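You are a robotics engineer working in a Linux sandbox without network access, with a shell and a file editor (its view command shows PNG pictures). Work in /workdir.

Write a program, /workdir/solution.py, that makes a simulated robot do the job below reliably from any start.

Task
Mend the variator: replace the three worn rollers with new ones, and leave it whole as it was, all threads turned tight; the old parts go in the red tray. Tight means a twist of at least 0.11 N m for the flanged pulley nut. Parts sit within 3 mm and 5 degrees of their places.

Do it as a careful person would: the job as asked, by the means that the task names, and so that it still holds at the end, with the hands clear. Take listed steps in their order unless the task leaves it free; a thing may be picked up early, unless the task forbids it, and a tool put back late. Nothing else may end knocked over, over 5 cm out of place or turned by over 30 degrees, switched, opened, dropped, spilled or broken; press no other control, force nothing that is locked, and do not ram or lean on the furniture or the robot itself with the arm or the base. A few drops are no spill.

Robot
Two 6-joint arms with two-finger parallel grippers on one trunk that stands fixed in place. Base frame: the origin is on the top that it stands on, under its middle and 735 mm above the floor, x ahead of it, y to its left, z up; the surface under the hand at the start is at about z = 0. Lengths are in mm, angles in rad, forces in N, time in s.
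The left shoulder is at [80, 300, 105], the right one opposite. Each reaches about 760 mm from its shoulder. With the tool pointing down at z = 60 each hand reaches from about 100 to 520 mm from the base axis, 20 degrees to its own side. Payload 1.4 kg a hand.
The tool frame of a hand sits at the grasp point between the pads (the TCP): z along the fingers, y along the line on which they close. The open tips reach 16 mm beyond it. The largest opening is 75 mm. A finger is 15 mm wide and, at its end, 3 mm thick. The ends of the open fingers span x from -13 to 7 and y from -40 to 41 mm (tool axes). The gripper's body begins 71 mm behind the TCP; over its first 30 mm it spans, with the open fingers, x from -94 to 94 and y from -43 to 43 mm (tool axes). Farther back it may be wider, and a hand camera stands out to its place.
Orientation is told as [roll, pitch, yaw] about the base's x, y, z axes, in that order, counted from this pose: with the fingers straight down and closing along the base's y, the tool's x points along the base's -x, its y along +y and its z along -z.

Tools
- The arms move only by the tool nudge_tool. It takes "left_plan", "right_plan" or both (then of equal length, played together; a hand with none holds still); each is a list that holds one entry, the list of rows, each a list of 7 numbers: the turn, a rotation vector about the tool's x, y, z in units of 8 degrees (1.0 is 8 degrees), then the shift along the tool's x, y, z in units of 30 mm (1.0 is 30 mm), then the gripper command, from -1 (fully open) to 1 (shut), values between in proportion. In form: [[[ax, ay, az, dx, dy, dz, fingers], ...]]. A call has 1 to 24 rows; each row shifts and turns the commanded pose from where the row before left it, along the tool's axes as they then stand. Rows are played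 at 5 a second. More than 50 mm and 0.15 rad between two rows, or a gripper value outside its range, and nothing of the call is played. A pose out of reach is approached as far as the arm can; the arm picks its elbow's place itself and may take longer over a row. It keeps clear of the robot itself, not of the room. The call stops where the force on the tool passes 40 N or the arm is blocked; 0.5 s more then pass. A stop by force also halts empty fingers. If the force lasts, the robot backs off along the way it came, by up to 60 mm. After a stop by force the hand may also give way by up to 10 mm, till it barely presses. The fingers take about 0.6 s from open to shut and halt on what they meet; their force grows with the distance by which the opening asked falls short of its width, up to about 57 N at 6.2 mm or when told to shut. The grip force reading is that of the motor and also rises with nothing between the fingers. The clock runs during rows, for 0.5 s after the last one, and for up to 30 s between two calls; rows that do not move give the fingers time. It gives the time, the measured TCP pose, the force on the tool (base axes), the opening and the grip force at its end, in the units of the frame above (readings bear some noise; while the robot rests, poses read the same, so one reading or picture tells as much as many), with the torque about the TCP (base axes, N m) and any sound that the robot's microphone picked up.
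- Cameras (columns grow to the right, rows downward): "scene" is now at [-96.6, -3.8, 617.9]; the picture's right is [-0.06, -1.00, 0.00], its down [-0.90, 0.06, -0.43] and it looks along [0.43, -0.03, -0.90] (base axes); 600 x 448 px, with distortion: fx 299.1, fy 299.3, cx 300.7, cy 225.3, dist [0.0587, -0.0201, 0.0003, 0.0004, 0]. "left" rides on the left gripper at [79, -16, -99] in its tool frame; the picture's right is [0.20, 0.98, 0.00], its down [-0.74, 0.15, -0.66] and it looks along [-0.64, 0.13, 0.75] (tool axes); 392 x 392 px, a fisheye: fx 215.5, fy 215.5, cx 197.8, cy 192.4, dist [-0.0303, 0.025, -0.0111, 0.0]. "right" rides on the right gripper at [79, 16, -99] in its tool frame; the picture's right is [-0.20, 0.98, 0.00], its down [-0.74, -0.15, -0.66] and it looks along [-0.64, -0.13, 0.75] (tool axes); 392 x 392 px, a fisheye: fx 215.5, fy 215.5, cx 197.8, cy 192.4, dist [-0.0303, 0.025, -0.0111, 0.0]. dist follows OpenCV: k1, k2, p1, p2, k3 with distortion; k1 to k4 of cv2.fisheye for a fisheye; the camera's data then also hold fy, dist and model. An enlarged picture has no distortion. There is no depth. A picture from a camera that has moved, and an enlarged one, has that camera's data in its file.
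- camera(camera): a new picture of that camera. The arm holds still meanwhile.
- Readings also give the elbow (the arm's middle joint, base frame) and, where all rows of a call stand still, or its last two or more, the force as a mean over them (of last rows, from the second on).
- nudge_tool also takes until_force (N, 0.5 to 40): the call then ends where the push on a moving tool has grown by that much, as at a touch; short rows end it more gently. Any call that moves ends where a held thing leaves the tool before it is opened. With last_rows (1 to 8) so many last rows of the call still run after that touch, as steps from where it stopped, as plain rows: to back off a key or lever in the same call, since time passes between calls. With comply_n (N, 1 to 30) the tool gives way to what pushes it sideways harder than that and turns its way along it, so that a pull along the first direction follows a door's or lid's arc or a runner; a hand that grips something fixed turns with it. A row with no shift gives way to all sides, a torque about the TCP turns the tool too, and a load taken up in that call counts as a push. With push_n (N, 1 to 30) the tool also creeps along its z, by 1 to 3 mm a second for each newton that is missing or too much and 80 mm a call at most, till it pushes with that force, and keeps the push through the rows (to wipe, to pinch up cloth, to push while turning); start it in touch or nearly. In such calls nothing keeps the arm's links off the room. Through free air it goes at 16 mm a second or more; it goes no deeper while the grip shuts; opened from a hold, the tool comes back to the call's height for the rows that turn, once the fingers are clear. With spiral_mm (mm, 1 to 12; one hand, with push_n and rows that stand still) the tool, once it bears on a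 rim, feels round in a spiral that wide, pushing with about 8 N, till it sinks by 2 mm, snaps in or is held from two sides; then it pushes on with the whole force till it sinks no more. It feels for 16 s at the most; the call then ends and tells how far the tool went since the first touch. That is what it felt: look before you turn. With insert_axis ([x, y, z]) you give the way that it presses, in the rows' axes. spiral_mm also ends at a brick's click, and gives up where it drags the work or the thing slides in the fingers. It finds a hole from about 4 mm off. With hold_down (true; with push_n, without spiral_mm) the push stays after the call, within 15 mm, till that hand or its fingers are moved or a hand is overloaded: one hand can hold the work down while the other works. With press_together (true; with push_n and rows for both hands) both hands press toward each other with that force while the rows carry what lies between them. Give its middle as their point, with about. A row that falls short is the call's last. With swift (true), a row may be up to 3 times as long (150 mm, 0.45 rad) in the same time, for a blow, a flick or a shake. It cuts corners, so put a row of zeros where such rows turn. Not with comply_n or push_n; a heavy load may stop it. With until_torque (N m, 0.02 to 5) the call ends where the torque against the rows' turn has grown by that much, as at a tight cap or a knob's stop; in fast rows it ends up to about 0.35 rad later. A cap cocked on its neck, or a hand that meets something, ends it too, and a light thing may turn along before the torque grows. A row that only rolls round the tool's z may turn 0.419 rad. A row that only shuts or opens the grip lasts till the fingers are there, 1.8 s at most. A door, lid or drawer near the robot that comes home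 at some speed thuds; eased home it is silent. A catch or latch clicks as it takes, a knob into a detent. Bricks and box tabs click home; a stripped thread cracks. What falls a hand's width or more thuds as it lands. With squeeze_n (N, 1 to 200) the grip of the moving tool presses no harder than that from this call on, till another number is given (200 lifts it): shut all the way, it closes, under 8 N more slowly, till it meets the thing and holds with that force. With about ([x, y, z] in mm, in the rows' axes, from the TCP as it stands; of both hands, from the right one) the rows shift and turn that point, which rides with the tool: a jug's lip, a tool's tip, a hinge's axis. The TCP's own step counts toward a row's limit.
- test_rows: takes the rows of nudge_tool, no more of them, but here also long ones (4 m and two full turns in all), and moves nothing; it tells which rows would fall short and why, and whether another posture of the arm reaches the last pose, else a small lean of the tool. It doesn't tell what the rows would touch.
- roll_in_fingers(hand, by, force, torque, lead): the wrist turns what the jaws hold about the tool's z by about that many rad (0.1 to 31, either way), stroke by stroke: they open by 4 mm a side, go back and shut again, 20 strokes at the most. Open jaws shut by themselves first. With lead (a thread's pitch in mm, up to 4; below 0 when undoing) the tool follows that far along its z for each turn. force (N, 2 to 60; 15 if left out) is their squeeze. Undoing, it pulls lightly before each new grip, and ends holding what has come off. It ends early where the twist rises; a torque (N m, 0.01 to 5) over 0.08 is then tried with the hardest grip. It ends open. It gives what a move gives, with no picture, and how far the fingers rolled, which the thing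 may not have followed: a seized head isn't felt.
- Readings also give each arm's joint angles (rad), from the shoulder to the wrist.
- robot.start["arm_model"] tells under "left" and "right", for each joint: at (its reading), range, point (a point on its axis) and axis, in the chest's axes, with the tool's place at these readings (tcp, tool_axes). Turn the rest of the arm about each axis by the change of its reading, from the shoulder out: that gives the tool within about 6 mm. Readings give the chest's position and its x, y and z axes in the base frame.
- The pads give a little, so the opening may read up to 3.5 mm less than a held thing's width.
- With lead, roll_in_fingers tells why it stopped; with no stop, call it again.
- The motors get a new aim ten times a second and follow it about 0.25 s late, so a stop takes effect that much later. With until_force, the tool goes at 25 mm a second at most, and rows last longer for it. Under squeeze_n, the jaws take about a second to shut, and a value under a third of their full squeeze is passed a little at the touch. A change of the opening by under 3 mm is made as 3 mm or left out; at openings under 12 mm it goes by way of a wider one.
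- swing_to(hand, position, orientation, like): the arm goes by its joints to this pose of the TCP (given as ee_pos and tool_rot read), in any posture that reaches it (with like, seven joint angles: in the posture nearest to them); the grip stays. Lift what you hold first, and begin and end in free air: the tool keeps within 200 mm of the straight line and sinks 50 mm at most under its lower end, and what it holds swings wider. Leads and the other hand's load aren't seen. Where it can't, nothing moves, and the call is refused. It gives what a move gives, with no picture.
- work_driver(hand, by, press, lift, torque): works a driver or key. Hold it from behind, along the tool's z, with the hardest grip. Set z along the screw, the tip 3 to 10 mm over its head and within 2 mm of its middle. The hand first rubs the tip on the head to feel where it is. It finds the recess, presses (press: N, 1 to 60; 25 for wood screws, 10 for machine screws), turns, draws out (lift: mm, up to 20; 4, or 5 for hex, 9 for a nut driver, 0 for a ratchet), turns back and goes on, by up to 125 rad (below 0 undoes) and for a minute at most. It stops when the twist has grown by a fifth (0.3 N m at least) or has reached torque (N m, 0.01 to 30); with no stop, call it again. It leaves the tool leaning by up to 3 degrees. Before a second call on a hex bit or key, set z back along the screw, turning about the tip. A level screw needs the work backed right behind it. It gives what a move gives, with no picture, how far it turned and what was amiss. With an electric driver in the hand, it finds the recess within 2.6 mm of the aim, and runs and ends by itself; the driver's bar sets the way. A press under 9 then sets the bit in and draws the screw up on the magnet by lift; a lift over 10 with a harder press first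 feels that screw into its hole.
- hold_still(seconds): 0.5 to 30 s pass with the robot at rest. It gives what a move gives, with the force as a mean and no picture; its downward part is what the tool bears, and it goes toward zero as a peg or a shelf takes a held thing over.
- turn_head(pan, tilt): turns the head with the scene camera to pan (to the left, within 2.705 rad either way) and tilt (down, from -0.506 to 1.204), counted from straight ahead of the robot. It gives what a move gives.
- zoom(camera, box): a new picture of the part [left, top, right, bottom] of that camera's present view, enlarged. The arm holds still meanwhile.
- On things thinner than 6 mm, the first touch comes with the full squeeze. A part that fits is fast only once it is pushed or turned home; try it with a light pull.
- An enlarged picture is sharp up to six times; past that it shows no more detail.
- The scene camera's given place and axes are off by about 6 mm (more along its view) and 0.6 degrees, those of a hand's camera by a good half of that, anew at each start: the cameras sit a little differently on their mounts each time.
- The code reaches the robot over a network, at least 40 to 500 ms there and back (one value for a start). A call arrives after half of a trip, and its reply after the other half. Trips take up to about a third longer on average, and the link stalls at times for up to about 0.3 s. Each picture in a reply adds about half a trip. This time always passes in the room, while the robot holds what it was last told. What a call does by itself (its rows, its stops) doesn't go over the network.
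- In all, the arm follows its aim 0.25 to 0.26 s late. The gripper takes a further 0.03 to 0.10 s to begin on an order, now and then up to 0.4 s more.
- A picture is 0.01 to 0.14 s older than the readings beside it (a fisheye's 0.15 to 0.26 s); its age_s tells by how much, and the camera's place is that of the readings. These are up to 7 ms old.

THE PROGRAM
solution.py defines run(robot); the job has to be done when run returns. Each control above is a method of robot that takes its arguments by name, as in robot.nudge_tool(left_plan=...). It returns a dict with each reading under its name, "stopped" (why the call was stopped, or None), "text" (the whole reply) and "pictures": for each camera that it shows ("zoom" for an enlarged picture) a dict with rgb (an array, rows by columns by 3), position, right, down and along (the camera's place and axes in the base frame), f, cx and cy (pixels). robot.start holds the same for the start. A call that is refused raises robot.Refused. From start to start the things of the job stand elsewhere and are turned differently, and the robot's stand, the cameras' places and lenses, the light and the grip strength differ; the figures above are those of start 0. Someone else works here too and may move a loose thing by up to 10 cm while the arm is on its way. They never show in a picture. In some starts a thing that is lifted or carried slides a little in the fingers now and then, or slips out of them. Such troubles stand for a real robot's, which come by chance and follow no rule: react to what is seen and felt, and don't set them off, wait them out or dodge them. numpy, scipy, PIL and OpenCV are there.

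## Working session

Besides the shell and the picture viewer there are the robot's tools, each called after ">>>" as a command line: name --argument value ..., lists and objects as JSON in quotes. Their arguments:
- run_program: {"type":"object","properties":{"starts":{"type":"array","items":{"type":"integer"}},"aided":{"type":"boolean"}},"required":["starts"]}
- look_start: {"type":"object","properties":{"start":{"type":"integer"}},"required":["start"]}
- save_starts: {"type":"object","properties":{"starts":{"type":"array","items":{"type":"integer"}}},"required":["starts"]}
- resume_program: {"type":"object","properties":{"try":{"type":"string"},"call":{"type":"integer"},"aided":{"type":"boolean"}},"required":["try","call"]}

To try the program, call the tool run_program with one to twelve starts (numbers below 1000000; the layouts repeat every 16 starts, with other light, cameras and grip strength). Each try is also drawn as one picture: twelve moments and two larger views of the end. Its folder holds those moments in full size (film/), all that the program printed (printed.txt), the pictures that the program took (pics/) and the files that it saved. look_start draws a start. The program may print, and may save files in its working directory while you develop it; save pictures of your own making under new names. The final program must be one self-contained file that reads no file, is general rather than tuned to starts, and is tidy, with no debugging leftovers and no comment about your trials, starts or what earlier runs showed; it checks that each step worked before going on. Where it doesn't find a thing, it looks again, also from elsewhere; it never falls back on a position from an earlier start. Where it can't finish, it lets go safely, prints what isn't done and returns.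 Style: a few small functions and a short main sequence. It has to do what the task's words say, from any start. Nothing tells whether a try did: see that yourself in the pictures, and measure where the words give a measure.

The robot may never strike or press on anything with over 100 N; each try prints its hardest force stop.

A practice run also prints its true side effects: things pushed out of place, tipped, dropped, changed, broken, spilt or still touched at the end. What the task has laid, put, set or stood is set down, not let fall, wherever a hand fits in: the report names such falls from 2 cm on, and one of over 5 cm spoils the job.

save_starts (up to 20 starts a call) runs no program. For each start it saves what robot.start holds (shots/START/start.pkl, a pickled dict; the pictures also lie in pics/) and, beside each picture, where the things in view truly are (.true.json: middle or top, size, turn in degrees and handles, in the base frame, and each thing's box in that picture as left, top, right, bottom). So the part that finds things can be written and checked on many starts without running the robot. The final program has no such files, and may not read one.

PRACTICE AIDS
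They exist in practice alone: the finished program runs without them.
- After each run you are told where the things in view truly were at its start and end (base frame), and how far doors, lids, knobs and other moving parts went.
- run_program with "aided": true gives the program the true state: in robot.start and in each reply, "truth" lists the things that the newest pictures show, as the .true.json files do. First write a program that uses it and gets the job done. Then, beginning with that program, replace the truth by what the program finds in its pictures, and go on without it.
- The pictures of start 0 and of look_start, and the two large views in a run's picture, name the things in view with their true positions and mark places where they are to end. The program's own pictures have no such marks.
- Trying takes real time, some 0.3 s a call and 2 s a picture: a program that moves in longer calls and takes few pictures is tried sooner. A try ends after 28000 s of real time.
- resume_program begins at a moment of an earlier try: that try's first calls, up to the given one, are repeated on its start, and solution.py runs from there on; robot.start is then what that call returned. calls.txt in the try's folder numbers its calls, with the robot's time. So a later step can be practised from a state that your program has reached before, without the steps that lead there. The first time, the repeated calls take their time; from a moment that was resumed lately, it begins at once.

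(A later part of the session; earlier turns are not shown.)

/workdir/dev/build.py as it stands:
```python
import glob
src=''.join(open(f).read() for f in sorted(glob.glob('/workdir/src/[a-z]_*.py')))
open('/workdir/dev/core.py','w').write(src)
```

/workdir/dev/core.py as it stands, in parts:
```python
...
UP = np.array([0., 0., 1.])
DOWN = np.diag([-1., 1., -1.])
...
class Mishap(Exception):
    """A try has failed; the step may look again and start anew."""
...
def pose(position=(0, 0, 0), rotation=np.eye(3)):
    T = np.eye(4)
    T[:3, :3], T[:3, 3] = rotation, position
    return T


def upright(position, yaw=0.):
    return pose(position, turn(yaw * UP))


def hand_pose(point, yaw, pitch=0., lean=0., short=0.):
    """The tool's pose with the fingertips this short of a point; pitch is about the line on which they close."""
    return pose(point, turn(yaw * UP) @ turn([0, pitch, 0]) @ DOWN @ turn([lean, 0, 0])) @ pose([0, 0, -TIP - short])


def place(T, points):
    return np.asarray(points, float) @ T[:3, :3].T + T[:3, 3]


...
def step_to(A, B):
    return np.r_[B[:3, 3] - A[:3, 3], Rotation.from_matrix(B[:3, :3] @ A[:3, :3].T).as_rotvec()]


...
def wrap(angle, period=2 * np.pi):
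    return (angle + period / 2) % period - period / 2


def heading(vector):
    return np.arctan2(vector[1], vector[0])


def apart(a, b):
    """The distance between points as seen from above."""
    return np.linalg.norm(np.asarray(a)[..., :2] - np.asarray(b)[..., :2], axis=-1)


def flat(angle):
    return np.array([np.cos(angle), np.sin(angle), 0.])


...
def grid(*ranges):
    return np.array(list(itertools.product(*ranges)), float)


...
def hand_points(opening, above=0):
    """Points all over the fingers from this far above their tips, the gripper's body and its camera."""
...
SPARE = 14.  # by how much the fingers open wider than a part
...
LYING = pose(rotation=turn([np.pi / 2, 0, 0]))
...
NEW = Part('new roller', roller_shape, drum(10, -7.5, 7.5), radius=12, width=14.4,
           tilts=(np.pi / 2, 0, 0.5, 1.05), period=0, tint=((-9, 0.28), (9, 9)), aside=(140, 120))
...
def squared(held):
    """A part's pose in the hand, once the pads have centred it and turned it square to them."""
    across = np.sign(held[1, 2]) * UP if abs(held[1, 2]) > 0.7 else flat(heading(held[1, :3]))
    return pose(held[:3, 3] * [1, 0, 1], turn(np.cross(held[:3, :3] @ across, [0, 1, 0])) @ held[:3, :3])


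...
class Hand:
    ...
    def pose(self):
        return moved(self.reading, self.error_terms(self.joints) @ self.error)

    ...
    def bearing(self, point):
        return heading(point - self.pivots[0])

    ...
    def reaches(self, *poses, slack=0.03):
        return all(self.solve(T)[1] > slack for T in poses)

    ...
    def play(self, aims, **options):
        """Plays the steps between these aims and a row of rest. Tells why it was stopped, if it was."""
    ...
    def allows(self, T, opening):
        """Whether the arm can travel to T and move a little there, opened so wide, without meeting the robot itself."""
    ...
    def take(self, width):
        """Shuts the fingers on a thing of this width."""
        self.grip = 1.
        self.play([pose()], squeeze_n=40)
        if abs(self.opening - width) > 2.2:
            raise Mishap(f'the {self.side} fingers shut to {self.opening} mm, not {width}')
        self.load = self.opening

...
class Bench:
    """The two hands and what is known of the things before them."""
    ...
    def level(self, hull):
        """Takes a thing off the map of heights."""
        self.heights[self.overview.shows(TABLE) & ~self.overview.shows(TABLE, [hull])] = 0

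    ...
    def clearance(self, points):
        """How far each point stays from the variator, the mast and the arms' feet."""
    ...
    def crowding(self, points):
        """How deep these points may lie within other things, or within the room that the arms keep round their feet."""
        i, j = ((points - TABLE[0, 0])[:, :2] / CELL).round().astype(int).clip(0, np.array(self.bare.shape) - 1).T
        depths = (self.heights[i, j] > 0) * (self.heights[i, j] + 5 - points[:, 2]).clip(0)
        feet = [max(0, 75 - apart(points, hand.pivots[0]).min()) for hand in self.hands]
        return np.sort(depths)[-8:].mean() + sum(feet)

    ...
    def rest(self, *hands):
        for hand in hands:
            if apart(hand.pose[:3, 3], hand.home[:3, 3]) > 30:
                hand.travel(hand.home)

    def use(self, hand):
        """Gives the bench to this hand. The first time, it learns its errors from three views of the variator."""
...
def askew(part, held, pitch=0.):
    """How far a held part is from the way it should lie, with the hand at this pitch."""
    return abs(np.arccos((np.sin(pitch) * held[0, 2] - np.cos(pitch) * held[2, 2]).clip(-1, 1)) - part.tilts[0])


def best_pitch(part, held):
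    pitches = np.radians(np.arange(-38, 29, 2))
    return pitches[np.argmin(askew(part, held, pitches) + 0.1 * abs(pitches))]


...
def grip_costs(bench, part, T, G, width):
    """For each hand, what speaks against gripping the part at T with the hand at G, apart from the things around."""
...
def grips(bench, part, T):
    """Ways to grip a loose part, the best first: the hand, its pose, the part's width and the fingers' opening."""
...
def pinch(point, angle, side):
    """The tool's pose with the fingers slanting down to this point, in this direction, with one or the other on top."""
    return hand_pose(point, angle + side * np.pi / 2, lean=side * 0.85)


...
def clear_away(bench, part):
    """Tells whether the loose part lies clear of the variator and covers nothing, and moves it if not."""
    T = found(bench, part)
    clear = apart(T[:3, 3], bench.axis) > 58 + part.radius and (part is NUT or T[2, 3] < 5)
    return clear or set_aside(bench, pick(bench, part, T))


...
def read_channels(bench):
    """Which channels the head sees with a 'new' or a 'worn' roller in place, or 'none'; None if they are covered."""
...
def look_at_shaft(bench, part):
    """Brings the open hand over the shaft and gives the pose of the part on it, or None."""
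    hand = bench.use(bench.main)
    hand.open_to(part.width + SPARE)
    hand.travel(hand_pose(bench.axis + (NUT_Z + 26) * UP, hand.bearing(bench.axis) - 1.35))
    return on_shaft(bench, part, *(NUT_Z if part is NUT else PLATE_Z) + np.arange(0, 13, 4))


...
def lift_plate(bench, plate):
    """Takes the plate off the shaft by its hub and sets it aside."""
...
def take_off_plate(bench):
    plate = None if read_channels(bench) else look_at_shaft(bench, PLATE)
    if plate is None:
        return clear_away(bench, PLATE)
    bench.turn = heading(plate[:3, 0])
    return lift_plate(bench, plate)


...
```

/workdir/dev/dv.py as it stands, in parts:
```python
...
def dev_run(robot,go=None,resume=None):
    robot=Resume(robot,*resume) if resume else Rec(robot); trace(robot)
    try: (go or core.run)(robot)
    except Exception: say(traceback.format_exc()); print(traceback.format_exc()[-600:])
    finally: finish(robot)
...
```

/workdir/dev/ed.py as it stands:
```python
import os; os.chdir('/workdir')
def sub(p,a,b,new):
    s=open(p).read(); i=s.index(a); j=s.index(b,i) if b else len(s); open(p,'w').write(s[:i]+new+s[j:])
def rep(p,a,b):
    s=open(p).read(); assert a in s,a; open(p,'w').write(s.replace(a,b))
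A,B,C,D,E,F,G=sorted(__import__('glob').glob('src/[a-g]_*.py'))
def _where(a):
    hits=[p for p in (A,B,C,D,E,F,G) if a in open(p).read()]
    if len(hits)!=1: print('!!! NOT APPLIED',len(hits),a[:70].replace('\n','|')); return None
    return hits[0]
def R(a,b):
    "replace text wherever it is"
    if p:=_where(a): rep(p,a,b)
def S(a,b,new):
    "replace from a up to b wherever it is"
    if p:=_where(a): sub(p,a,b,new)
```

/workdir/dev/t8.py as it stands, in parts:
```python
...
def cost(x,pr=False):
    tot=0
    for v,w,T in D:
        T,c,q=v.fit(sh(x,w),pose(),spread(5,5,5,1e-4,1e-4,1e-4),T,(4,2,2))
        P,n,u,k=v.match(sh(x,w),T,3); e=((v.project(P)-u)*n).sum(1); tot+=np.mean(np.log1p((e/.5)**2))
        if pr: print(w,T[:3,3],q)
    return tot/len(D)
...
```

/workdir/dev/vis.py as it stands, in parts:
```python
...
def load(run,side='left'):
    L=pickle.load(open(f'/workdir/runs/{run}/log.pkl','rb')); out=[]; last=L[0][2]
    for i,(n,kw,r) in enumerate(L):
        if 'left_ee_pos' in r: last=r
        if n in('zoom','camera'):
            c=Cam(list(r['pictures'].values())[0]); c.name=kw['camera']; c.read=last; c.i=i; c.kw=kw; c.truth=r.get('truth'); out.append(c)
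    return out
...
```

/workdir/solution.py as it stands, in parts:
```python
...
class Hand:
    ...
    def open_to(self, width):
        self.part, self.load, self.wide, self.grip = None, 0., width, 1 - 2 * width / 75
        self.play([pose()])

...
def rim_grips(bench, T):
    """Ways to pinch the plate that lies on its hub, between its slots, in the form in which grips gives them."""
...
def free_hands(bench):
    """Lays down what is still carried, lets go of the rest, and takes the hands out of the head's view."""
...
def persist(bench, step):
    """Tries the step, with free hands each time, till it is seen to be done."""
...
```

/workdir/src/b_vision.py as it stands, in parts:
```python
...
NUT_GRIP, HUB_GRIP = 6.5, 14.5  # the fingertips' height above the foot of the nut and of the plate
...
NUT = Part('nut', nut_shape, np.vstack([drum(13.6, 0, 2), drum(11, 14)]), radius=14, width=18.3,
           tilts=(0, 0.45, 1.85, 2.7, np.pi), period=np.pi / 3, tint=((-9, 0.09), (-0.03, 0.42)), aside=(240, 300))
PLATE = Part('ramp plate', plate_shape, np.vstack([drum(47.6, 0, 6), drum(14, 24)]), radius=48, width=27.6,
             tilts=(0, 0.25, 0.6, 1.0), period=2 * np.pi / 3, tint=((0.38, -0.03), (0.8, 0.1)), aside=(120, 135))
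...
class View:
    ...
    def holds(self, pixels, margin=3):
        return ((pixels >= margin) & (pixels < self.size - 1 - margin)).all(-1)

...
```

```bash
cd /workdir; for p in "117 put_over_shaft.#336" "127 put_over_shaft.#356" "126 put_over_shaft.#349"; do set -- $p; echo == $1; grep -A36 "^> $2" runs/038_start$1/dbg.txt | cut -c1-190 | awk '/^> (free_hands|put_on_plate)/{exit} {print}'; done
```

```text
== 117
> put_over_shaft #336
      #337 t608 r tip[279.6 -10.7 137.3] rpy[ -0.6  -0.2 -24.4] F[0. 0. 0.] Tz0.02 w28.0  22  
    spot ramp plate #338 met 0.70 at [279.8 -10.8 124.1] z [-0. -0.  1.] yaw -59.4 shift [-0.2  0.1  0.   0.2 -0.1  0. ]
    held [-0.12  0.18 29.24] z [-0.01 -0.02 -1.  ]
    sight #339 met 0.97 jump [-0.32  0.09  0.52  0.11  0.13  0.17]
      #340 t611 r tip[277.9  -9.9 122.7] rpy[ -1.1   0.  -24.8] F[ 1.  1. -0.] Tz-0.01 w28.0  8  
    go  (1.5,) miss [ 0.74  0.15  1.58  0.   -0.4   0.14]
    sight #341 met 0.96 jump [ 1.2  -0.5  -0.13 -0.04  0.04 -0.11]
      #342 t614 r tip[278.9 -10.1 122.1] rpy[ -1.2  -0.1 -24.8] F[ 2.  1. -0.] Tz0.01 w28.0  7  
    go  (0.7,) miss [-0.27  0.29 -0.86  0.14 -0.36  0.07]
      #343 t619 r tip[278.8  -9.8  93.2] rpy[ -1.4   0.  -24.5] F[1. 0. 0.] Tz-0.01 w28.0  23  
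      #344 t620 r tip[278.9 -10.2  90.1] rpy[ -1.4   0.  -24.7] F[ 1.  0. -0.] Tz0.02 w28.0  3  
    lower True miss [-0.3   0.4   0.14  0.36 -0.57 -0.03]
      #345 t621 r tip[278.7 -10.3  90.1] rpy[ -1.7  -0.  -26.8] F[ 1.  2. -0.] Tz0.05 w28.0  3  
      #346 t622 r tip[278.5  -9.7  90.1] rpy[ -1.8   0.  -27.3] F[2. 1. 0.] Tz0.04 w42.0  1  
  put_on_plate = False
== 127
> put_over_shaft #356
      #357 t653 l tip[275.1  27.5 141. ] rpy[   0.1   -0.3 -131.5] F[ 0. -3. -2.] Tz0.02 w27.5  16  
    spot ramp plate #358 met 0.65 at [275.3  27.8 124. ] z [0.01 0.   1.  ] yaw 59.5 shift [ 0.   0.1 -0.1 -0.2  0.1 -0. ]
    held [ 0.35 -0.1  33.01] z [ 0.    0.01 -1.  ]
    sight #359 met 0.98 jump [-1.02 -1.3  -0.31  0.05  0.07 -0.08]
      #360 t656 l tip[272.2  26.2 128.3] rpy[  -0.2    0.1 -131.2] F[ 1. -2. -1.] Tz0.02 w27.5  8  
      #361 t658 l tip[272.4  26.9 126.7] rpy[  -0.1    0.3 -131.2] F[ 0. -2. -1.] Tz-0.03 w27.5  9  
      #362 t661 l tip[272.7  26.7 126.8] rpy[  -0.1    0.3 -131.4] F[ 1. -3.  1.] Tz-0.02 w27.5  10  
    go  (1.5,) miss [ 1.18 -0.13  1.23 -0.42 -0.46  0.01]
    sight #363 met 0.97 jump [ 0.46  0.61 -0.55  0.08  0.16  0.06]
      #364 t663 l tip[274.2  26.7 125.5] rpy[  -0.1    0.1 -131.3] F[ 1. -2. -1.] Tz0.01 w27.5  7  
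    go  (0.7,) miss [-0.29 -0.11 -0.53 -0.34 -0.53 -0.05]
      #365 t668 l tip[273.6  25.9 105.9] rpy[   1.    -0.1 -131.4] F[ 2. -2.  5.] Tz0.0 w27.3  23  
      #366 t671 l tip[274.4  26.5 105.5] rpy[   1.9   -0.2 -131.3] F[ 0. -3. 10.] Tz0.02 w27.3  9  
      #367 t673 l tip[274.3  25.7 104. ] rpy[   1.9    0.5 -131.6] F[-2. -0. 16.] Tz0.03 w27.3  9  
    lower False miss [ -0.38   0.84 -10.     0.74   1.22   0.19]
      #368 t675 l tip[276.1  26.3 105.8] rpy[  -0.8    1.  -131.5] F[-3.  2. -0.] Tz0.02 w27.3  5  
    spot ramp plate #369 met 0.55 at [276.   27.1  89.2] z [ 0.02 -0.    1.  ] yaw 55.1 shift [-0.2  0.1  0.4 -1.3  0.9 -4.4]
    held [ 0.27 -0.34 32.61] z [ 0.03  0.01 -1.  ]
    sight #370 met 0.97 jump [-0.85 -0.58  0.45 -0.1  -0.1  -0.04]
      #371 t678 l tip[274.4  25.8 122.9] rpy[  -0.1    1.4 -127. ] F[ 0. -1.  0.] Tz-0.01 w27.3  10  
      #372 t680 l tip[273.9  26.3 125.3] rpy[  -0.2    1.4 -127. ] F[ 1. -1. -1.] Tz-0.04 w27.3  10  
    go  (1.5,) miss [ 0.04 -0.26  2.3  -0.11 -0.66  0.03]
    sight #373 met 0.98 jump [ 0.91  0.69 -0.49  0.19  0.02  0.16]
      #374 t683 l tip[274.2  25.7 125.1] rpy[  -0.1    1.5 -126.8] F[ 0. -0. -0.] Tz-0.02 w27.3  7  
    go  (0.7,) miss [-0.21  0.41 -0.51 -0.15 -0.49 -0.13]
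      #375 t688 l tip[273.7  25.8  94.3] rpy[  -0.4    1.7 -126.9] F[-0.  0. -1.] Tz-0.04 w27.3  23  
    lower True miss [ 0.32  0.29 -0.75 -0.53 -0.65 -0.1 ]
      #376 t689 l tip[273.6  25.9  94.3] rpy[  -0.6    1.7 -126.9] F[-0.  0. -0.] Tz-0.01 w41.1  1  
  put_on_plate = False
== 126
> put_over_shaft #349
      #350 t650 r tip[173.1 -82.7 137.3] rpy[ 0.8  0.4 59.5] F[-2. -2. -4.] Tz0.06 w27.4  24  
      #351 t654 r tip[222.7 -68.2 136.8] rpy[  0.9   0.3 -16.6] F[1. 2. 0.] Tz0.03 w27.4  16  
    spot ramp plate #352 met 0.71 at [222.3 -68.6 121.8] z [0.   0.01 1.  ] yaw 61.3 shift [-0.   0.1 -0.   0.   0.1 -0.2]
    held [ 0.17 -0.71 31.05] z [ 0.01  0.02 -1.  ]
    sight #353 met 0.95 jump [-0.96  0.29  0.27 -0.04 -0.32  0.25]
      #354 t657 r tip[221.4 -68.8 126.7] rpy[  1.   -0.1 -16.4] F[ 0. -1. -2.] Tz-0.02 w27.2  8  
    go  (1.5,) miss [ 1.1   0.01 -0.61  0.53  0.24  0.08]
    sight #355 met 0.95 jump [ 0.29 -0.01  0.29  0.12 -0.06 -0.06]
      #356 t659 r tip[222.8 -68.9 123.9] rpy[  1.2  -0.1 -16.5] F[ 1.  2. -0.] Tz0.0 w27.2  7  
    go  (0.7,) miss [-0.24  0.12 -0.79  0.3   0.32  0.15]
      #357 t664 r tip[221.5 -69.1  92. ] rpy[  1.4  -0.  -16. ] F[2. 1. 0.] Tz0.02 w27.2  23  
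    lower True miss [ 1.05  0.23  0.02  0.15  0.31 -0.33]
      #358 t666 r tip[221.9 -69.   92.1] rpy[  0.8   0.2 -20.2] F[ 0.  1. -1.] Tz0.05 w27.2  4  
      #359 t667 r tip[221.7 -68.9  92.2] rpy[  0.8   0.5 -20.3] F[ 0.  2. -0.] Tz0.01 w41.2  1  
  put_on_plate = False
```

```bash
cd /workdir; cat > /tmp/e1.py <<'E'
import sys; sys.path.insert(0,'/workdir/dev')
from ed import *
S("def take_off_plate(bench):","def put_on_plate",'''def take_off_plate(bench):
    if read_channels(bench):
        bench.turn += wrap(bench.posts - bench.turn, PLATE.period)
    elif (plate := look_at_shaft(bench, PLATE)) is not None:
        bench.turn = heading(plate[:3, 0])
        return lift_plate(bench, plate)
    return clear_away(bench, PLATE)


''')
S("def holds(bench, part, T):","def askew",'''def holds(bench, part, T):
    """Where fingers can close on the part: the point that their tips aim at, how short they stay, yaw, width, cost."""
    angles = np.arange(-9, 9) * np.pi / 9
    if part is PLATE:  # best such that it can go back on its posts turned as it was
        ahead = heading(T[:3, 0]) - bench.turn + bench.main.bearing(bench.axis)
        return [(place(T, HUB_GRIP * UP), 0, ahead + angle, part.width, 1.5 * abs(abs(angle) - 1.4)) for angle in angles]
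    if part is NUT and T[2, 2] > 0.7:
        return [(place(T, NUT_GRIP * UP), 0, heading(T[:3, 0]) + k * part.period, part.width, 0) for k in range(6)]
    along, lies, hull = heading(T[:3, 2]), abs(T[2, 2]) < 0.7, place(T, part.hull)
    by_ends = [(T[:3, 3], 1.5, along + side * np.pi / 2, part.width, 0) for side in (-1, 1) if lies and part is not NUT]
    return by_ends + [(T[:3, 3], -2 - 2 * lies, yaw, 0.95 * np.ptp(hull @ flat(yaw + np.pi / 2)), 0.2 * lies)
                      for yaw in along + angles]


''')
R('''    def take(self, width):
        """Shuts the fingers on a thing of this width."""
        self.grip = 1.
        self.play([pose()], squeeze_n=40)
        if abs(self.opening - width) > 2.2:
            raise Mishap(f'the {self.side} fingers shut to {self.opening} mm, not {width}')
''','''    def take(self, *widths):
        """Shuts the fingers on a thing of this width, or of one between these."""
        self.grip = 1.
        self.play([pose()], squeeze_n=40)
        if not min(widths) - 2.2 < self.opening < max(widths) + 2.2:
            raise Mishap(f'the {self.side} fingers shut to {self.opening} mm, not {widths[0]:.1f}')
''')
R("    hand.take(width)\n","    hand.take(width, min(width, part.width))\n")
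R("aside=(240, 300))","aside=(280, 280))")
R("aside=(120, 135))","aside=(140, 90))")
R("grid((30, 480), (-380, 380), [0])","grid((-40, 480), (-380, 380), [0])")
E
python3 /tmp/e1.py; python3 dev/build.py; python3 - <<'E'
import pickle,sys
sys.path.insert(0,'/workdir/dev')
H=pickle.load(open('/workdir/dev/heads.pkl','rb'))
print(type(H),len(H)); k=list(H)[0] if isinstance(H,dict) else 0; print(list(H)[:60] if isinstance(H,dict) else ''); print([(n,kw) for n,kw,r in H[k]])
E
cat dev/t67.py | head -30
```

```text
<class 'dict'> 51
[0, 12, 4, 9, 10, 11, 15, 25, 6, 8, 1, 2, 3, 5, 7, 13, 14, 16, 18, 19, 20, 22, 24, 27, 28, 30, 31, 32, 33, 34, 35, 36, 40, 41, 42, 43, 44, 45, 46, 47, 56, 48, 49, 50, 51, 52, 53, 117, 121, 126, 127]
[('start', {}), ('camera', {'camera': 'scene'}), ('zoom', {'camera': 'scene', 'box': [132, 88, 452, 327]}), ('zoom', {'camera': 'scene', 'box': [197, 149, 347, 262]}), ('zoom', {'camera': 'scene', 'box': [222, 160, 322, 234]})]
import sys; sys.path.insert(0,'/workdir/dev')
from dv import *
class Rep:
    def __init__(s,L): s.L=L; s.i=0; s.start=L[0][2]
    def __getattr__(s,n):
        def g(**k): s.i+=1; assert s.L[s.i][0]==n; return s.L[s.i][2]
        return g
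import importlib.util
sp=importlib.util.spec_from_file_location('v4a','/workdir/dev/v4a.py'); old=importlib.util.module_from_spec(sp); sys.modules['v4a']=old; sp.loader.exec_module(old)
H=pickle.load(open('/workdir/dev/heads.pkl','rb')); D=[]
for k,L in sorted(H.items()):
    var,cam=old.find_variator(Rep(L)); tv=np.array([t['centre'] for t in L[0][2]['truth'] if 'sliding' in t['name']][0],float)*[1,1,0]
    pic=L[2][2]['pictures']['zoom']; v=View(pic,cam)
    if v.holds(v.project(drum(50,0))).mean()>.7: D.append((v,var[:3,3]-tv))
print(len(D))
for r,h in ((54,25),(53,25),(52,25),(53,20),(54,15)):
    shape=[(drum(r,0,h),'blue',1),(np.vstack([drum(24,70),drum(24,400,at=(-102,0))]),None,0)]
    R=[]
    for v,e in D:
        T,_,met=v.find(shape,[pose()],spread(6,6,1e-2,1e-4,1e-4,1e-4)); R.append([*(T[:2,3]-e[:2]),met])
    R=np.array(R); print(r,h,R.mean(0),R.std(0),R[:,2].min().round(2),np.abs(R[:,:2]-R[:,:2].mean(0)).max(0))
```

```bash
cd /workdir; cat > /tmp/e2.py <<'E'
import sys; sys.path.insert(0,'/workdir/dev')
from ed import *
S("def grips(bench, part, T):","def pinch(",'''def grips(bench, part, T):
    """Ways to grip a loose part, the best first: the hand, its pose, the part's width and the fingers' opening."""
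    hull, ways = place(T, part.hull), []
    floor, sunk = hull[:, 2].min(), min(0, bench.clearance(hull).min())
    slants = np.radians(grid((0, 6, -6, 12, -12, 20, -20, 27, -27, 35, -38), (0, 8, -8, 16, -16, 28, -28)))
    for (point, short, yaw, width, extra), (pitch, lean) in itertools.product(holds(bench, part, T), slants):
        costs = list(grip_costs(bench, part, T, hand_pose(point, yaw, pitch, lean, short), width))
        for opening, rise, worse in ((width + SPARE, 0, 0), (width + 9, 0, 0.3), (width + 9, 3, 0.8)):
            G = hand_pose(point, yaw, pitch, lean, short + rise)
            worse += extra + abs(pitch) + 1.5 * abs(lean) + bench.crowding(place(G, hand_points(round(opening)))) / 10
            ways += [(cost + worse, hand, G, width, round(opening)) for hand, cost in costs]

    def room(points):
        height = points[:, 2].min() - floor + 1
        return min(bench.clearance(points).min() - sunk, height) if height > 0 else 0

    ways.sort(key=lambda way: way[0])
    for (for_hand, for_tips), (_, hand, G, width, opening) in itertools.product(((9, 2), (5, 1)), ways):
        whole = np.vstack([hand_points(opening), hand_points(round(width))])
        if room(place(G, whole)) > for_tips and room(place(G, hand_points(opening, 22))) > for_hand:
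            yield hand, G, width, opening


''')
E
python3 /tmp/e2.py; python3 dev/build.py
cat > dev/covsol.py <<'E'
"coverage: which hypothetical poses get a grip"
import sys; sys.path.insert(0,'/workdir/dev')
from dv import *
import time
def cases(which):
    rng=np.random.default_rng(which)
    out=[]
    def roller(x,y,k):
        T=upright((x,y,7.5)) if k%3==0 else upright((x,y,10),rng.uniform(0,6.28))@LYING
        out.append((NEW,T))
    k=0
    if which==0:
        for r in (50,58,66,76):
            for a in (-110,-80,-45,0,30,65,95):
                roller(*(r*flat(np.radians(a)))[:2],k); k+=1
        for x,y in ((10,130),(-20,-110),(-30,170),(20,-190),(450,100),(470,-200),(430,-380),(300,390),(150,-400),(160,400)):
            roller(x,y,k); k+=1
    else:
        for r in (60,75,90,110,130):
            for a in (-120,-90,-60,-30,10):
                s=(-1)**k; roller(60+r*np.cos(np.radians(a)),s*(300+r*np.sin(np.radians(a))),k); k+=1
        for x,y in ((50,60),(70,-20),(30,-90),(60,-180),(100,200),(130,-230),(20,150),(150,300)):
            out.append((PLATE,upright((x,y,0),rng.uniform(0,6.28))))
    return out
def run(robot):
    b=Bench(robot)
    for h in b.hands: b.use(h)
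    b.rest(*b.hands); b.takers=b.hands
    which=int(b.axis[0]>250)
    for part,T in cases(which):
        t=time.time(); n=m=0; got=None; b.level(place(T,1.3*part.hull))
        for hand,G,width,opening in grips(b,part,T):
            m+=1
            if hand.reaches(G):
                n+=1
                if hand.allows(G,opening): got=(hand,G,width,opening); break
                if n>=250: break
        c=T[:3,3]
        txt='NONE'
        if got:
            hand,G,width,opening=got; loose=np.linalg.inv(G)@T; held=squared(loose)
            txt=f"{hand.side[0]} rpy{np.degrees(Rotation.from_matrix(G[:3,:3]@DOWN).as_euler('xyz')).round()} w{width:.0f} o{opening} sq{np.degrees(np.linalg.norm(step_to(loose,held)[3:])):.0f} askew{np.degrees(askew(part,held,best_pitch(part,held))):.0f}"
        print(part.name[:3],c[:2].round(),'stand' if abs(T[2,2])>.7 else 'ax%.0f'%np.degrees(wrap(heading(T[:3,2]),np.pi)),f'r{apart(c,(0,0)):.0f} f{min(apart(c,h.pivots[0]) for h in b.hands):.0f}',f'{m}/{n}',f'{time.time()-t:.0f}s',txt,flush=True)
E
cp dev/covsol.py solution.py
```

```text
(no output)
```

>>> run_program --starts '[1,2]' --aided true

```text
start 1: the program ran to its end; ended at 859 s after 1406 calls; force stops 0; side effects: none; picture: runs/040_start1/film.png
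truly, at the start (base frame, mm): finned sheave middle [225.0, 30.0, 33.0], turned -90.0 degrees; sliding sheave middle [225.0, 30.0, 67.0], turned -90.0 degrees; green roller middle [152.0, 169.0, 20.0], turned 26.0 degrees; green roller middle [325.0, 66.0, 10.0], turned -89.0 degrees; green roller middle [107.0, 93.0, 10.0], turned 4.0 degrees; dark ramp plate middle [224.0, 30.0, 89.0], turned -90.0 degrees; flanged pulley nut middle [225.0, 30.0, 108.0], turned -90.0 degrees; red tray top [260.0, -143.0, 4.0], turned -87.0 degrees; new spark plug middle [310.0, 310.0, 39.0], turned -90.0 degrees; red plug boot middle [312.0, 360.0, 40.0], turned 0.0 degrees; tall head nut middle [320.0, 410.0, 32.0], turned -90.0 degrees; thick head washer middle [235.0, 310.0, 27.0], turned -90.0 degrees; tall head nut middle [275.0, 410.0, 32.0], turned -90.0 degrees; thick head washer middle [235.0, 360.0, 27.0], turned -90.0 degrees; tall head nut middle [320.0, 460.0, 32.0], turned -90.0 degrees; wooden peg board middle [250.0, 385.0, 15.0], turned -90.0 degrees
truly, at the end (base frame, mm): finned sheave middle [225.0, 30.0, 33.0], turned -90.0 degrees; sliding sheave middle [225.0, 30.0, 67.0], turned -90.0 degrees; green roller middle [152.0, 169.0, 20.0], turned 26.0 degrees; green roller middle [325.0, 66.0, 10.0], turned -89.0 degrees; green roller middle [107.0, 93.0, 10.0], turned 4.0 degrees; dark ramp plate middle [224.0, 30.0, 89.0], turned -90.0 degrees; flanged pulley nut middle [225.0, 30.0, 108.0], turned -90.0 degrees; red tray top [260.0, -143.0, 4.0], turned -87.0 degrees; new spark plug middle [310.0, 310.0, 39.0], turned -90.0 degrees; red plug boot middle [312.0, 360.0, 40.0], turned 0.0 degrees; tall head nut middle [320.0, 410.0, 32.0], turned -90.0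 degrees; thick head washer middle [235.0, 310.0, 27.0], turned -90.0 degrees; tall head nut middle [275.0, 410.0, 32.0], turned -90.0 degrees; thick head washer middle [235.0, 360.0, 27.0], turned -90.0 degrees; tall head nut middle [320.0, 460.0, 32.0], turned -90.0 degrees; wooden peg board middle [250.0, 385.0, 15.0], turned -90.0 degrees
73s NONE
new [-4. 50.] stand r50 f258 174/66 113s NONE
new [-20. -55.] ax23 r58 f258 183/35 87s l rpy[ -16.    6. -137.] w23 o32 sq20 askew0
new [ 10. -57.] ax58 r58 f248 26/1 12s l rpy[ -16.    6. -102.] w23 o32 sq20 askew0
new [ 41. -41.] stand r58 f260 16/5 10s r rpy[  0.  35. -40.] w19 o28 sq0 askew17
new [58.  0.] ax-52 r58 f300 24/18 92s NONE
new [50. 29.] ax-8 r58 f271 222/107 126s NONE
new [25. 53.] stand r58 f250 190/64 86s r rpy[28.  0. 60.] w19 o28 sq27 askew52
new [-5. 58.] ax-74 r58 f251 57/12 68s r rpy[ 16.  12. 106.] w19 o28 sq3 askew0
new [-23. -62.] ax66 r66 f252 2/1 7s l rpy[ -28.    0. -114.] w19 o28 sq0 askew0
new [ 11. -65.] stand r66 f240 222/13 58s l rpy[ -16.    0. -100.] w19 o33 sq16 askew52
new [ 47. -47.] ax24 r66 f254 10/1 4s l rpy[ -8.  20. -66.] w14 o28 sq8 askew0
new [66.  0.] ax-89 r66 f300 1/1 12s r rpy[28.  0. 11.] w17 o26 sq28 askew1
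new [57. 33.] stand r66 f267 2/2 3s r rpy[ 0. 27. 40.] w19 o33 sq0 askew25
new [28. 60.] ax39 r66 f242 115/33 34s r rpy[16. 12. 79.] w24 o33 sq33 askew0
new [-6. 66.] ax-78 r66 f243 2/1 6s r rpy[ 28.   0. 102.] w19 o28 sq0 askew0
new [-26. -71.] stand r76 f244 187/63 26s l rpy[  -8.    0. -140.] w19 o28 sq8 askew52
new [ 13. -75.] ax-7 r76 f230 11/1 4s l rpy[-16.   0. -97.] w14 o28 sq16 askew0
new [ 54. -54.] ax-27 r76 f246 94/29 20s r rpy[  0.  20. -27.] w19 o33 sq0 askew0
new [76.  0.] stand r76 f300 77/50 27s r rpy[-16. -38. 160.] w19 o28 sq12 askew23
new [66. 38.] ax41 r76 f262 81/37 21s r rpy[-0. 20. 41.] w19 o33 sq0 askew0
new [32. 69.] ax-75 r76 f233 272/149 76s r rpy[16. -6. 85.] w23 o32 sq17 askew1
new [-7. 76.] stand r76 f234 1/1 3s l rpy[  0.  27. 140.] w19 o33 sq0 askew25
new [ 10. 130.] ax18 r130 f177 9/5 6s l rpy[  0. -12. -72.] w14 o28 sq0 askew0
new [ -20. -110.] ax62 r112 f206 7/4 5s l rpy[  0.   0. -28.] w14 o28 sq0 askew0
new [-30. 170.] stand r173 f158 4/4 6s l rpy[   0.   27. -180.] w19 o33 sq0 askew25
new [  20. -190.] ax-80 r191 f117 329/229 125s l rpy[   8.    6. -180.] w17 o26 sq13 askew0
new [450. 100.] ax-45 r461 f438 1/1 3s l rpy[   0.   27. -135.] w14 o28 sq0 askew0
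new [ 470. -200.] stand r511 f422 4/1 3s r rpy[  0.  27. 120.] w19 o33 sq0 askew25
new [ 430. -380.] ax-29 r574 f378 1/1 3s r rpy[   0.    0. -119.] w14 o28 sq0 askew0
new [300. 390.] ax-37 r492 f256 1/1 3s l rpy[ 0.  0. 53.] w14 o28 sq0 askew0
new [ 150. -400.] stand r427 f134 1/1 3s r rpy[ -0.  27. -40.] w19 o33 sq0 askew25
new [160. 400.] ax-49 r431 f141 1/1 3s l rpy[ 0. 20. 41.] w14 o28 sq0 askew0

start 2: the program ran to its end; ended at 1915 s after 2747 calls; force stops 0; side effects: none; picture: runs/040_start2/film.png
truly, at the start (base frame, mm): finned sheave middle [275.0, -20.0, 33.0], turned -90.0 degrees; sliding sheave middle [275.0, -20.0, 67.0], turned -90.0 degrees; green roller middle [358.0, 122.0, 20.0], turned -140.0 degrees; green roller middle [121.0, 27.0, 10.0], turned -85.0 degrees; green roller middle [422.0, 55.0, 10.0], turned -131.0 degrees; dark ramp plate middle [274.0, -20.0, 89.0], turned -90.0 degrees; flanged pulley nut middle [275.0, -20.0, 108.0], turned -90.0 degrees; red tray top [245.0, -203.0, 4.0], turned -118.0 degrees; red plug boot middle [362.0, 310.0, 40.0], turned 0.0 degrees; new spark plug middle [360.0, 260.0, 39.0], turned -90.0 degrees; tall head nut middle [370.0, 360.0, 32.0], turned -90.0 degrees; tall head nut middle [325.0, 360.0, 32.0], turned -90.0 degrees; thick head washer middle [285.0, 310.0, 27.0], turned -90.0 degrees; tall head nut middle [370.0, 410.0, 32.0], turned -90.0 degrees; thick head washer middle [285.0, 260.0, 27.0], turned -90.0 degrees; wooden peg board middle [300.0, 335.0, 15.0], turned -90.0 degrees
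truly, at the end (base frame, mm): finned sheave middle [275.0, -20.0, 33.0], turned -90.0 degrees; sliding sheave middle [275.0, -20.0, 67.0], turned -90.0 degrees; green roller middle [358.0, 122.0, 20.0], turned -140.0 degrees; green roller middle [121.0, 27.0, 10.0], turned -85.0 degrees; green roller middle [422.0, 55.0, 10.0], turned -131.0 degrees; dark ramp plate middle [274.0, -20.0, 89.0], turned -90.0 degrees; flanged pulley nut middle [275.0, -20.0, 108.0], turned -90.0 degrees; red tray top [245.0, -203.0, 4.0], turned -118.0 degrees; red plug boot middle [362.0, 310.0, 40.0], turned 0.0 degrees; new spark plug middle [360.0, 260.0, 39.0], turned -90.0 degrees; tall head nut middle [370.0, 360.0, 32.0], turned -90.0 degrees; tall head nut middle [325.0, 360.0, 32.0], turned -90.0 degrees; thick head washer middle [285.0, 310.0, 27.0], turned -90.0 degrees; tall head nut middle [370.0, 410.0, 32.0], turned -90.0 degrees; thick head washer middle [285.0, 260.0, 27.0], turned -90.0 degrees; wooden peg board middle [300.0, 335.0, 15.0], turned -90.0 degrees
new [ 30. 248.] stand r250 f60 54/38 94s NONE
new [  60. -240.] ax-86 r247 f60 266/250 223s NONE
new [ 90. 248.] ax72 r264 f60 142/124 192s NONE
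new [ 112. -270.] stand r292 f60 52/28 73s NONE
new [119. 310.] ax-38 r332 f60 142/69 132s NONE
new [  23. -235.] ax71 r236 f75 386/250 256s NONE
new [ 60. 225.] stand r233 f75 302/250 193s NONE
new [  98. -235.] ax22 r254 f75 513/250 247s NONE
new [125. 262.] ax62 r291 f75 443/250 233s NONE
new [ 134. -313.] stand r340 f75 338/162 162s r rpy[-16.  27. -40.] w19 o28 sq14 askew24
new [ 15. 222.] ax28 r223 f90 431/250 139s NONE
new [  60. -210.] ax57 r218 f90 471/250 173s NONE
new [105. 222.] stand r246 f90 53/39 22s l rpy[ 16.  27. -20.] w19 o28 sq14 askew24
new [ 138. -255.] ax-72 r290 f90 40/22 14s r rpy[-0. 35. 18.] w14 o28 sq0 askew0
new [149. 316.] ax-80 r349 f90 96/42 27s l rpy[ 0. 35. 10.] w14 o28 sq0 askew0
new [   5. -205.] stand r205 f110 21/12 9s r rpy[  8.   6. 180.] w19 o33 sq8 askew46
new [ 60. 190.] ax1 r199 f110 92/49 34s l rpy[ -8.  27. -99.] w17 o26 sq9 askew0
new [ 115. -205.] ax-76 r235 f110 1/1 3s r rpy[-16.  -0.  14.] w14 o28 sq16 askew0
new [155. 245.] stand r290 f110 43/18 14s l rpy[ -0.  27. -20.] w19 o33 sq0 askew25
new [ 168. -319.] ax29 r361 f110 1/1 3s r rpy[ 8. 12. 49.] w23 o37 sq18 askew1
new [ -5. 187.] ax14 r187 f130 74/44 27s l rpy[  -8.    0. -166.] w19 o33 sq0 askew0
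new [  60. -170.] stand r180 f130 1/1 3s r rpy[ 0. 27. 60.] w19 o33 sq0 askew25
new [125. 187.] ax19 r225 f130 1/1 4s l rpy[ -0.  27. -71.] w14 o28 sq0 askew0
new [ 173. -235.] ax73 r292 f130 1/1 3s r rpy[  0.  27. -17.] w14 o28 sq0 askew0
new [188. 323.] stand r373 f130 17/10 9s l rpy[ 0. 27.  0.] w19 o33 sq0 askew25
ram [50. 60.] stand r78 f240 56/54 42s l rpy[-16.   0.  21.] w28 o42 sq16 askew0
ram [ 70. -20.] stand r73 f280 97/51 35s l rpy[ -8.   0. -42.] w28 o42 sq8 askew0
ram [ 30. -90.] stand r95 f212 42/31 18s l rpy[   0.    0. -114.] w28 o42 sq0 askew0
ram [  60. -180.] stand r190 f120 216/110 72s l rpy[   8.  -38. -113.] w28 o42 sq6 askew0
ram [100. 200.] stand r224 f108 345/250 153s NONE
ram [ 130. -230.] stand r264 f99 371/175 103s r rpy[-16.   6.  -6.] w28 o42 sq16 askew0
ram [ 20. 150.] stand r151 f155 39/30 16s l rpy[   0.    0. -173.] w28 o42 sq0 askew0
ram [150. 300.] stand r335 f90 104/65 36s l rpy[-28.   0. -34.] w28 o42 sq27 askew1
```

```bash
cd /workdir; cat > /tmp/e3.py <<'E'
import sys; sys.path.insert(0,'/workdir/dev')
from ed import *
R('''    for hand, G, width, opening in rim_grips(bench, T) if part is PLATE and T[2, 2] < 0 else grips(bench, part, T):
        if hand.reaches(G) and bench.use(hand).allows(G, opening):
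            break
''','''    ways = rim_grips(bench, T) if part is PLATE and T[2, 2] < 0 else grips(bench, part, T)
    for hand, G, width, opening in itertools.islice((way for way in ways if way[0].reaches(way[1])), 300):
        if bench.use(hand).allows(G, opening):
            break
''')
E
python3 /tmp/e3.py; python3 dev/build.py; tail -4 runs/036_start128/calls.txt | cut -c1-200
cat > dev/r128sol.py <<'E'
import sys; sys.path.insert(0,'/workdir/dev')
from dv import *
import dv, core
def go(robot):
    now=robot.start
    robot.start=pickle.load(open('/workdir/shots/128/start.pkl','rb'))
    b=core.Bench(robot)
    for h in b.hands: h.reply=now; h.grip=1-2*h.opening/75
    for h in b.hands: h.open_to(75)
    b.plated=False; b.binned=3
    core.persist(b,core.put_in_new_rollers); core.free_hands(b); print('done')
def run(robot): dv.dev_run(robot,go)
E
cp dev/r128sol.py solution.py
```

```text
386 889.4 s nudge_tool
387 890.0 s zoom
388 890.9 s zoom
389 902.4 s nudge_tool
```

>>> save_starts --starts '[128]'

```text
shots/128: start.pkl, pics/000_scene.true.json, pics/000_right.true.json, pics/000_left.true.json
```

>>> resume_program --try "036_start128" --call 389 --aided true

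```text
start 128: the program ran to its end; ended at 1513 s after 371 calls; force stops 0; side effects: none; picture: runs/042_start128/film.png
truly, at the start (base frame, mm): finned sheave middle [225.0, 30.0, 33.0], turned -90.0 degrees; sliding sheave middle [225.0, 30.0, 67.0], turned -90.0 degrees; green roller middle [348.0, 93.0, 10.0], turned -156.0 degrees; green roller middle [339.0, 137.0, 8.0], turned 68.0 degrees; green roller middle [65.0, 63.0, 10.0], turned 146.0 degrees; dark ramp plate middle [224.0, 30.0, 89.0], turned -90.0 degrees; flanged pulley nut middle [225.0, 30.0, 108.0], turned -90.0 degrees; red tray top [290.0, -164.0, 4.0], turned -83.0 degrees; new spark plug middle [310.0, 310.0, 39.0], turned -90.0 degrees; red plug boot middle [312.0, 360.0, 40.0], turned 0.0 degrees; tall head nut middle [320.0, 410.0, 32.0], turned -90.0 degrees; thick head washer middle [235.0, 310.0, 27.0], turned -90.0 degrees; tall head nut middle [275.0, 410.0, 32.0], turned -90.0 degrees; thick head washer middle [235.0, 360.0, 27.0], turned -90.0 degrees; tall head nut middle [320.0, 460.0, 32.0], turned -90.0 degrees; wooden peg board middle [250.0, 385.0, 15.0], turned -90.0 degrees
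truly, at the end (base frame, mm): finned sheave middle [225.0, 30.0, 33.0], turned -90.0 degrees; steel boss middle [225.0, 30.0, 65.0], turned -90.0 degrees; sliding sheave middle [225.0, 30.0, 67.0], turned -89.0 degrees; green roller middle [225.0, 0.0, 70.0], turned 91.0 degrees; green roller middle [251.0, 16.0, 70.0], turned -29.0 degrees; green roller middle [199.0, 44.0, 70.0], turned 151.0 degrees; green roller middle [225.0, 60.0, 70.0], turned 91.0 degrees; green roller middle [43.0, -40.0, 10.0], turned -145.0 degrees; green roller middle [200.0, 15.0, 70.0], turned -149.0 degrees; dark ramp plate middle [99.0, 134.0, 12.0], turned -74.0 degrees; flanged pulley nut middle [375.0, 253.0, 7.0], turned 22.0 degrees; worn roller middle [312.0, -178.0, 14.0], turned -155.0 degrees; worn roller middle [310.0, -149.0, 14.0], turned 32.0 degrees; worn roller middle [282.0, -164.0, 14.0], turned 31.0 degrees; red tray top [290.0, -164.0, 4.0], turned -83.0 degrees; new spark plug middle [310.0, 310.0, 39.0], turned -90.0 degrees
A try failed: the left arm came too near the robot itself.
A try failed: the new roller is out of reach.
A try failed: the new roller is out of reach.
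A try failed: the new roller is out of reach.
A try failed: the new roller is out of reach.
A try failed: the new roller is out of reach.
A try failed: the new roller is out of reach.
Traceback (most recent call last):
  File "/workdir/dev/dv.py", line 153, in dev_run
    try: (go or core.run)(robot)
         ~~~~~~~~~~~~~~~~^^^^^^^
  File "solution.py", line 11, in go
    core.persist(b,core.put_in_new_rollers); core.free_hands(b); print('done')
    ~~~~~~~~~~~~^^^^^^^^^^^^^^^^^^^^^^^^^^^
  File "/workdir/dev/core.py", line 1512, in persist
    raise Trouble('too many tries failed')
core.Trouble: too many tries failed
```

```bash
cd /workdir; grep -v "^      #\|    go \|sight #" runs/042_start128/dbg.txt | cut -c1-150 | awk '/allows False/{n++; if(n%12!=1) next} {print}' | head -90
```

```text
> free_hands #6
> put_in_new_rollers #7
> read_channels #7
  = {'new': [0, 2, 3, 4, 5], 'worn': [], 'none': [1]} posts -59.2 wood [-0.49 -0.02  4.55]
> ways_in #8
> fetch new roller #8
> seek new roller #8
    spots new roller #9 [[44, -42, 12]]
> inspect new roller #9
> look_down #16
    spots new roller #19 [[38, -40, 12]]
    identify new roller #19 at [ 38. -40.  12.] -> [ 39.  -40.4  10.8] z [-0.56  0.83 -0.03]
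  inspect = [ 38.99 -40.39  10.82] z [-0.56  0.83 -0.03] yaw -145.7
  seek = [ 38.99 -40.39  10.82] z [-0.56  0.83 -0.03] yaw -145.7
> pick new roller #19
    allows True l [ 38. -39.   7.] [ -8.  27. -56.] open 33
!!! put_in_new_rollers Mishap('the left arm came too near the robot itself') 
> free_hands #31
> put_in_new_rollers #34
> read_channels #34
  = {'new': [0, 2, 3, 4, 5], 'worn': [], 'none': [1]} posts -59.2 wood [-0.49 -0.02  4.55]
> ways_in #35
> fetch new roller #35
> seek new roller #35
    spots new roller #36 [[44, -42, 12]]
> inspect new roller #36
> look_down #36
    spots new roller #39 [[40, -42, 12]]
    identify new roller #39 at [ 40. -42.  12.] -> [ 39.6 -41.   10.5] z [-0.56  0.82 -0.04]
  inspect = [ 39.6  -41.04  10.52] z [-0.56  0.82 -0.04] yaw -145.6
  seek = [ 39.6  -41.04  10.52] z [-0.56  0.82 -0.04] yaw -145.6
> pick new roller #39
    allows False r [ 38. -40.   7.] [  8.  27. -36.] open 37
    allows False l [ 39. -41.  10.] [-16.  20. -56.] open 28
    allows False r [ 38. -40.   7.] [ -0.  35. -36.] open 37
    allows False r [ 39. -41.  10.] [  0.  27. -36.] open 32
    allows False r [ 39. -41.  10.] [-28.  20. -56.] open 28
    allows False r [ 39. -41.  10.] [ -8.  35. -36.] open 32
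!!! put_in_new_rollers Mishap('the new roller is out of reach') 
> free_hands #89
> put_in_new_rollers #90
> read_channels #90
  = {'new': [0, 2, 3, 4, 5], 'worn': [], 'none': [1]} posts -59.2 wood [-0.49 -0.02  4.55]
> ways_in #91
> fetch new roller #91
> seek new roller #91
    spots new roller #92 [[44, -42, 12]]
> inspect new roller #92
> look_down #92
    spots new roller #95 [[40, -40, 12]]
    identify new roller #95 at [ 40. -40.  12.] -> [ 39.8 -41.2  11.1] z [-0.56  0.83 -0.04]
  inspect = [ 39.84 -41.23  11.07] z [-0.56  0.83 -0.04] yaw -145.8
  seek = [ 39.84 -41.23  11.07] z [-0.56  0.83 -0.04] yaw -145.8
> pick new roller #95
    allows False l [ 38. -40.   8.] [ -8.  27. -56.] open 28
    allows False r [ 39. -40.   8.] [  8.  27. -36.] open 37
    allows False l [ 39. -41.  10.] [-28.   0. -56.] open 28
    allows False l [ 39. -41.  10.] [-16.  27. -56.] open 28
    allows False r [ 39. -41.  10.] [ -8.  27. -36.] open 32
!!! put_in_new_rollers Mishap('the new roller is out of reach') 
> free_hands #145
> put_in_new_rollers #146
> read_channels #146
  = {'new': [0, 2, 3, 4, 5], 'worn': [], 'none': [1]} posts -59.2 wood [-0.49 -0.02  4.55]
> ways_in #147
> fetch new roller #147
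> seek new roller #147
    spots new roller #148 [[44, -42, 12]]
> inspect new roller #148
> look_down #148
    spots new roller #151 [[38, -40, 12]]
    identify new roller #151 at [ 38. -40.  12.] -> [ 39.6 -40.9  11.1] z [ 0.57 -0.82  0.03]
  inspect = [ 39.6  -40.91  11.07] z [ 0.57 -0.82  0.03] yaw 34.4
  seek = [ 39.6  -40.91  11.07] z [ 0.57 -0.82  0.03] yaw 34.4
> pick new roller #151
    allows False r [ 38. -39.   8.] [  8.  27. -36.] open 32
    allows False l [ 39. -41.  10.] [-16.  27. -56.] open 28
    allows False r [ 38. -39.   8.] [  8.  27. -36.] open 32
    allows False r [ 37. -40.   8.] [ 16. -38. 124.] open 28
    allows False r [ 39. -41.  10.] [-28.  20. -56.] open 28
!!! put_in_new_rollers Mishap('the new roller is out of reach') 
> free_hands #201
> put_in_new_rollers #202
> read_channels #202
  = {'new': [0, 2, 3, 4, 5], 'worn': [], 'none': [1]} posts -59.2 wood [-0.49 -0.02  4.55]
> ways_in #203
> fetch new roller #203
> seek new roller #203
    spots new roller #204 [[44, -42, 12]]
> inspect new roller #204
```

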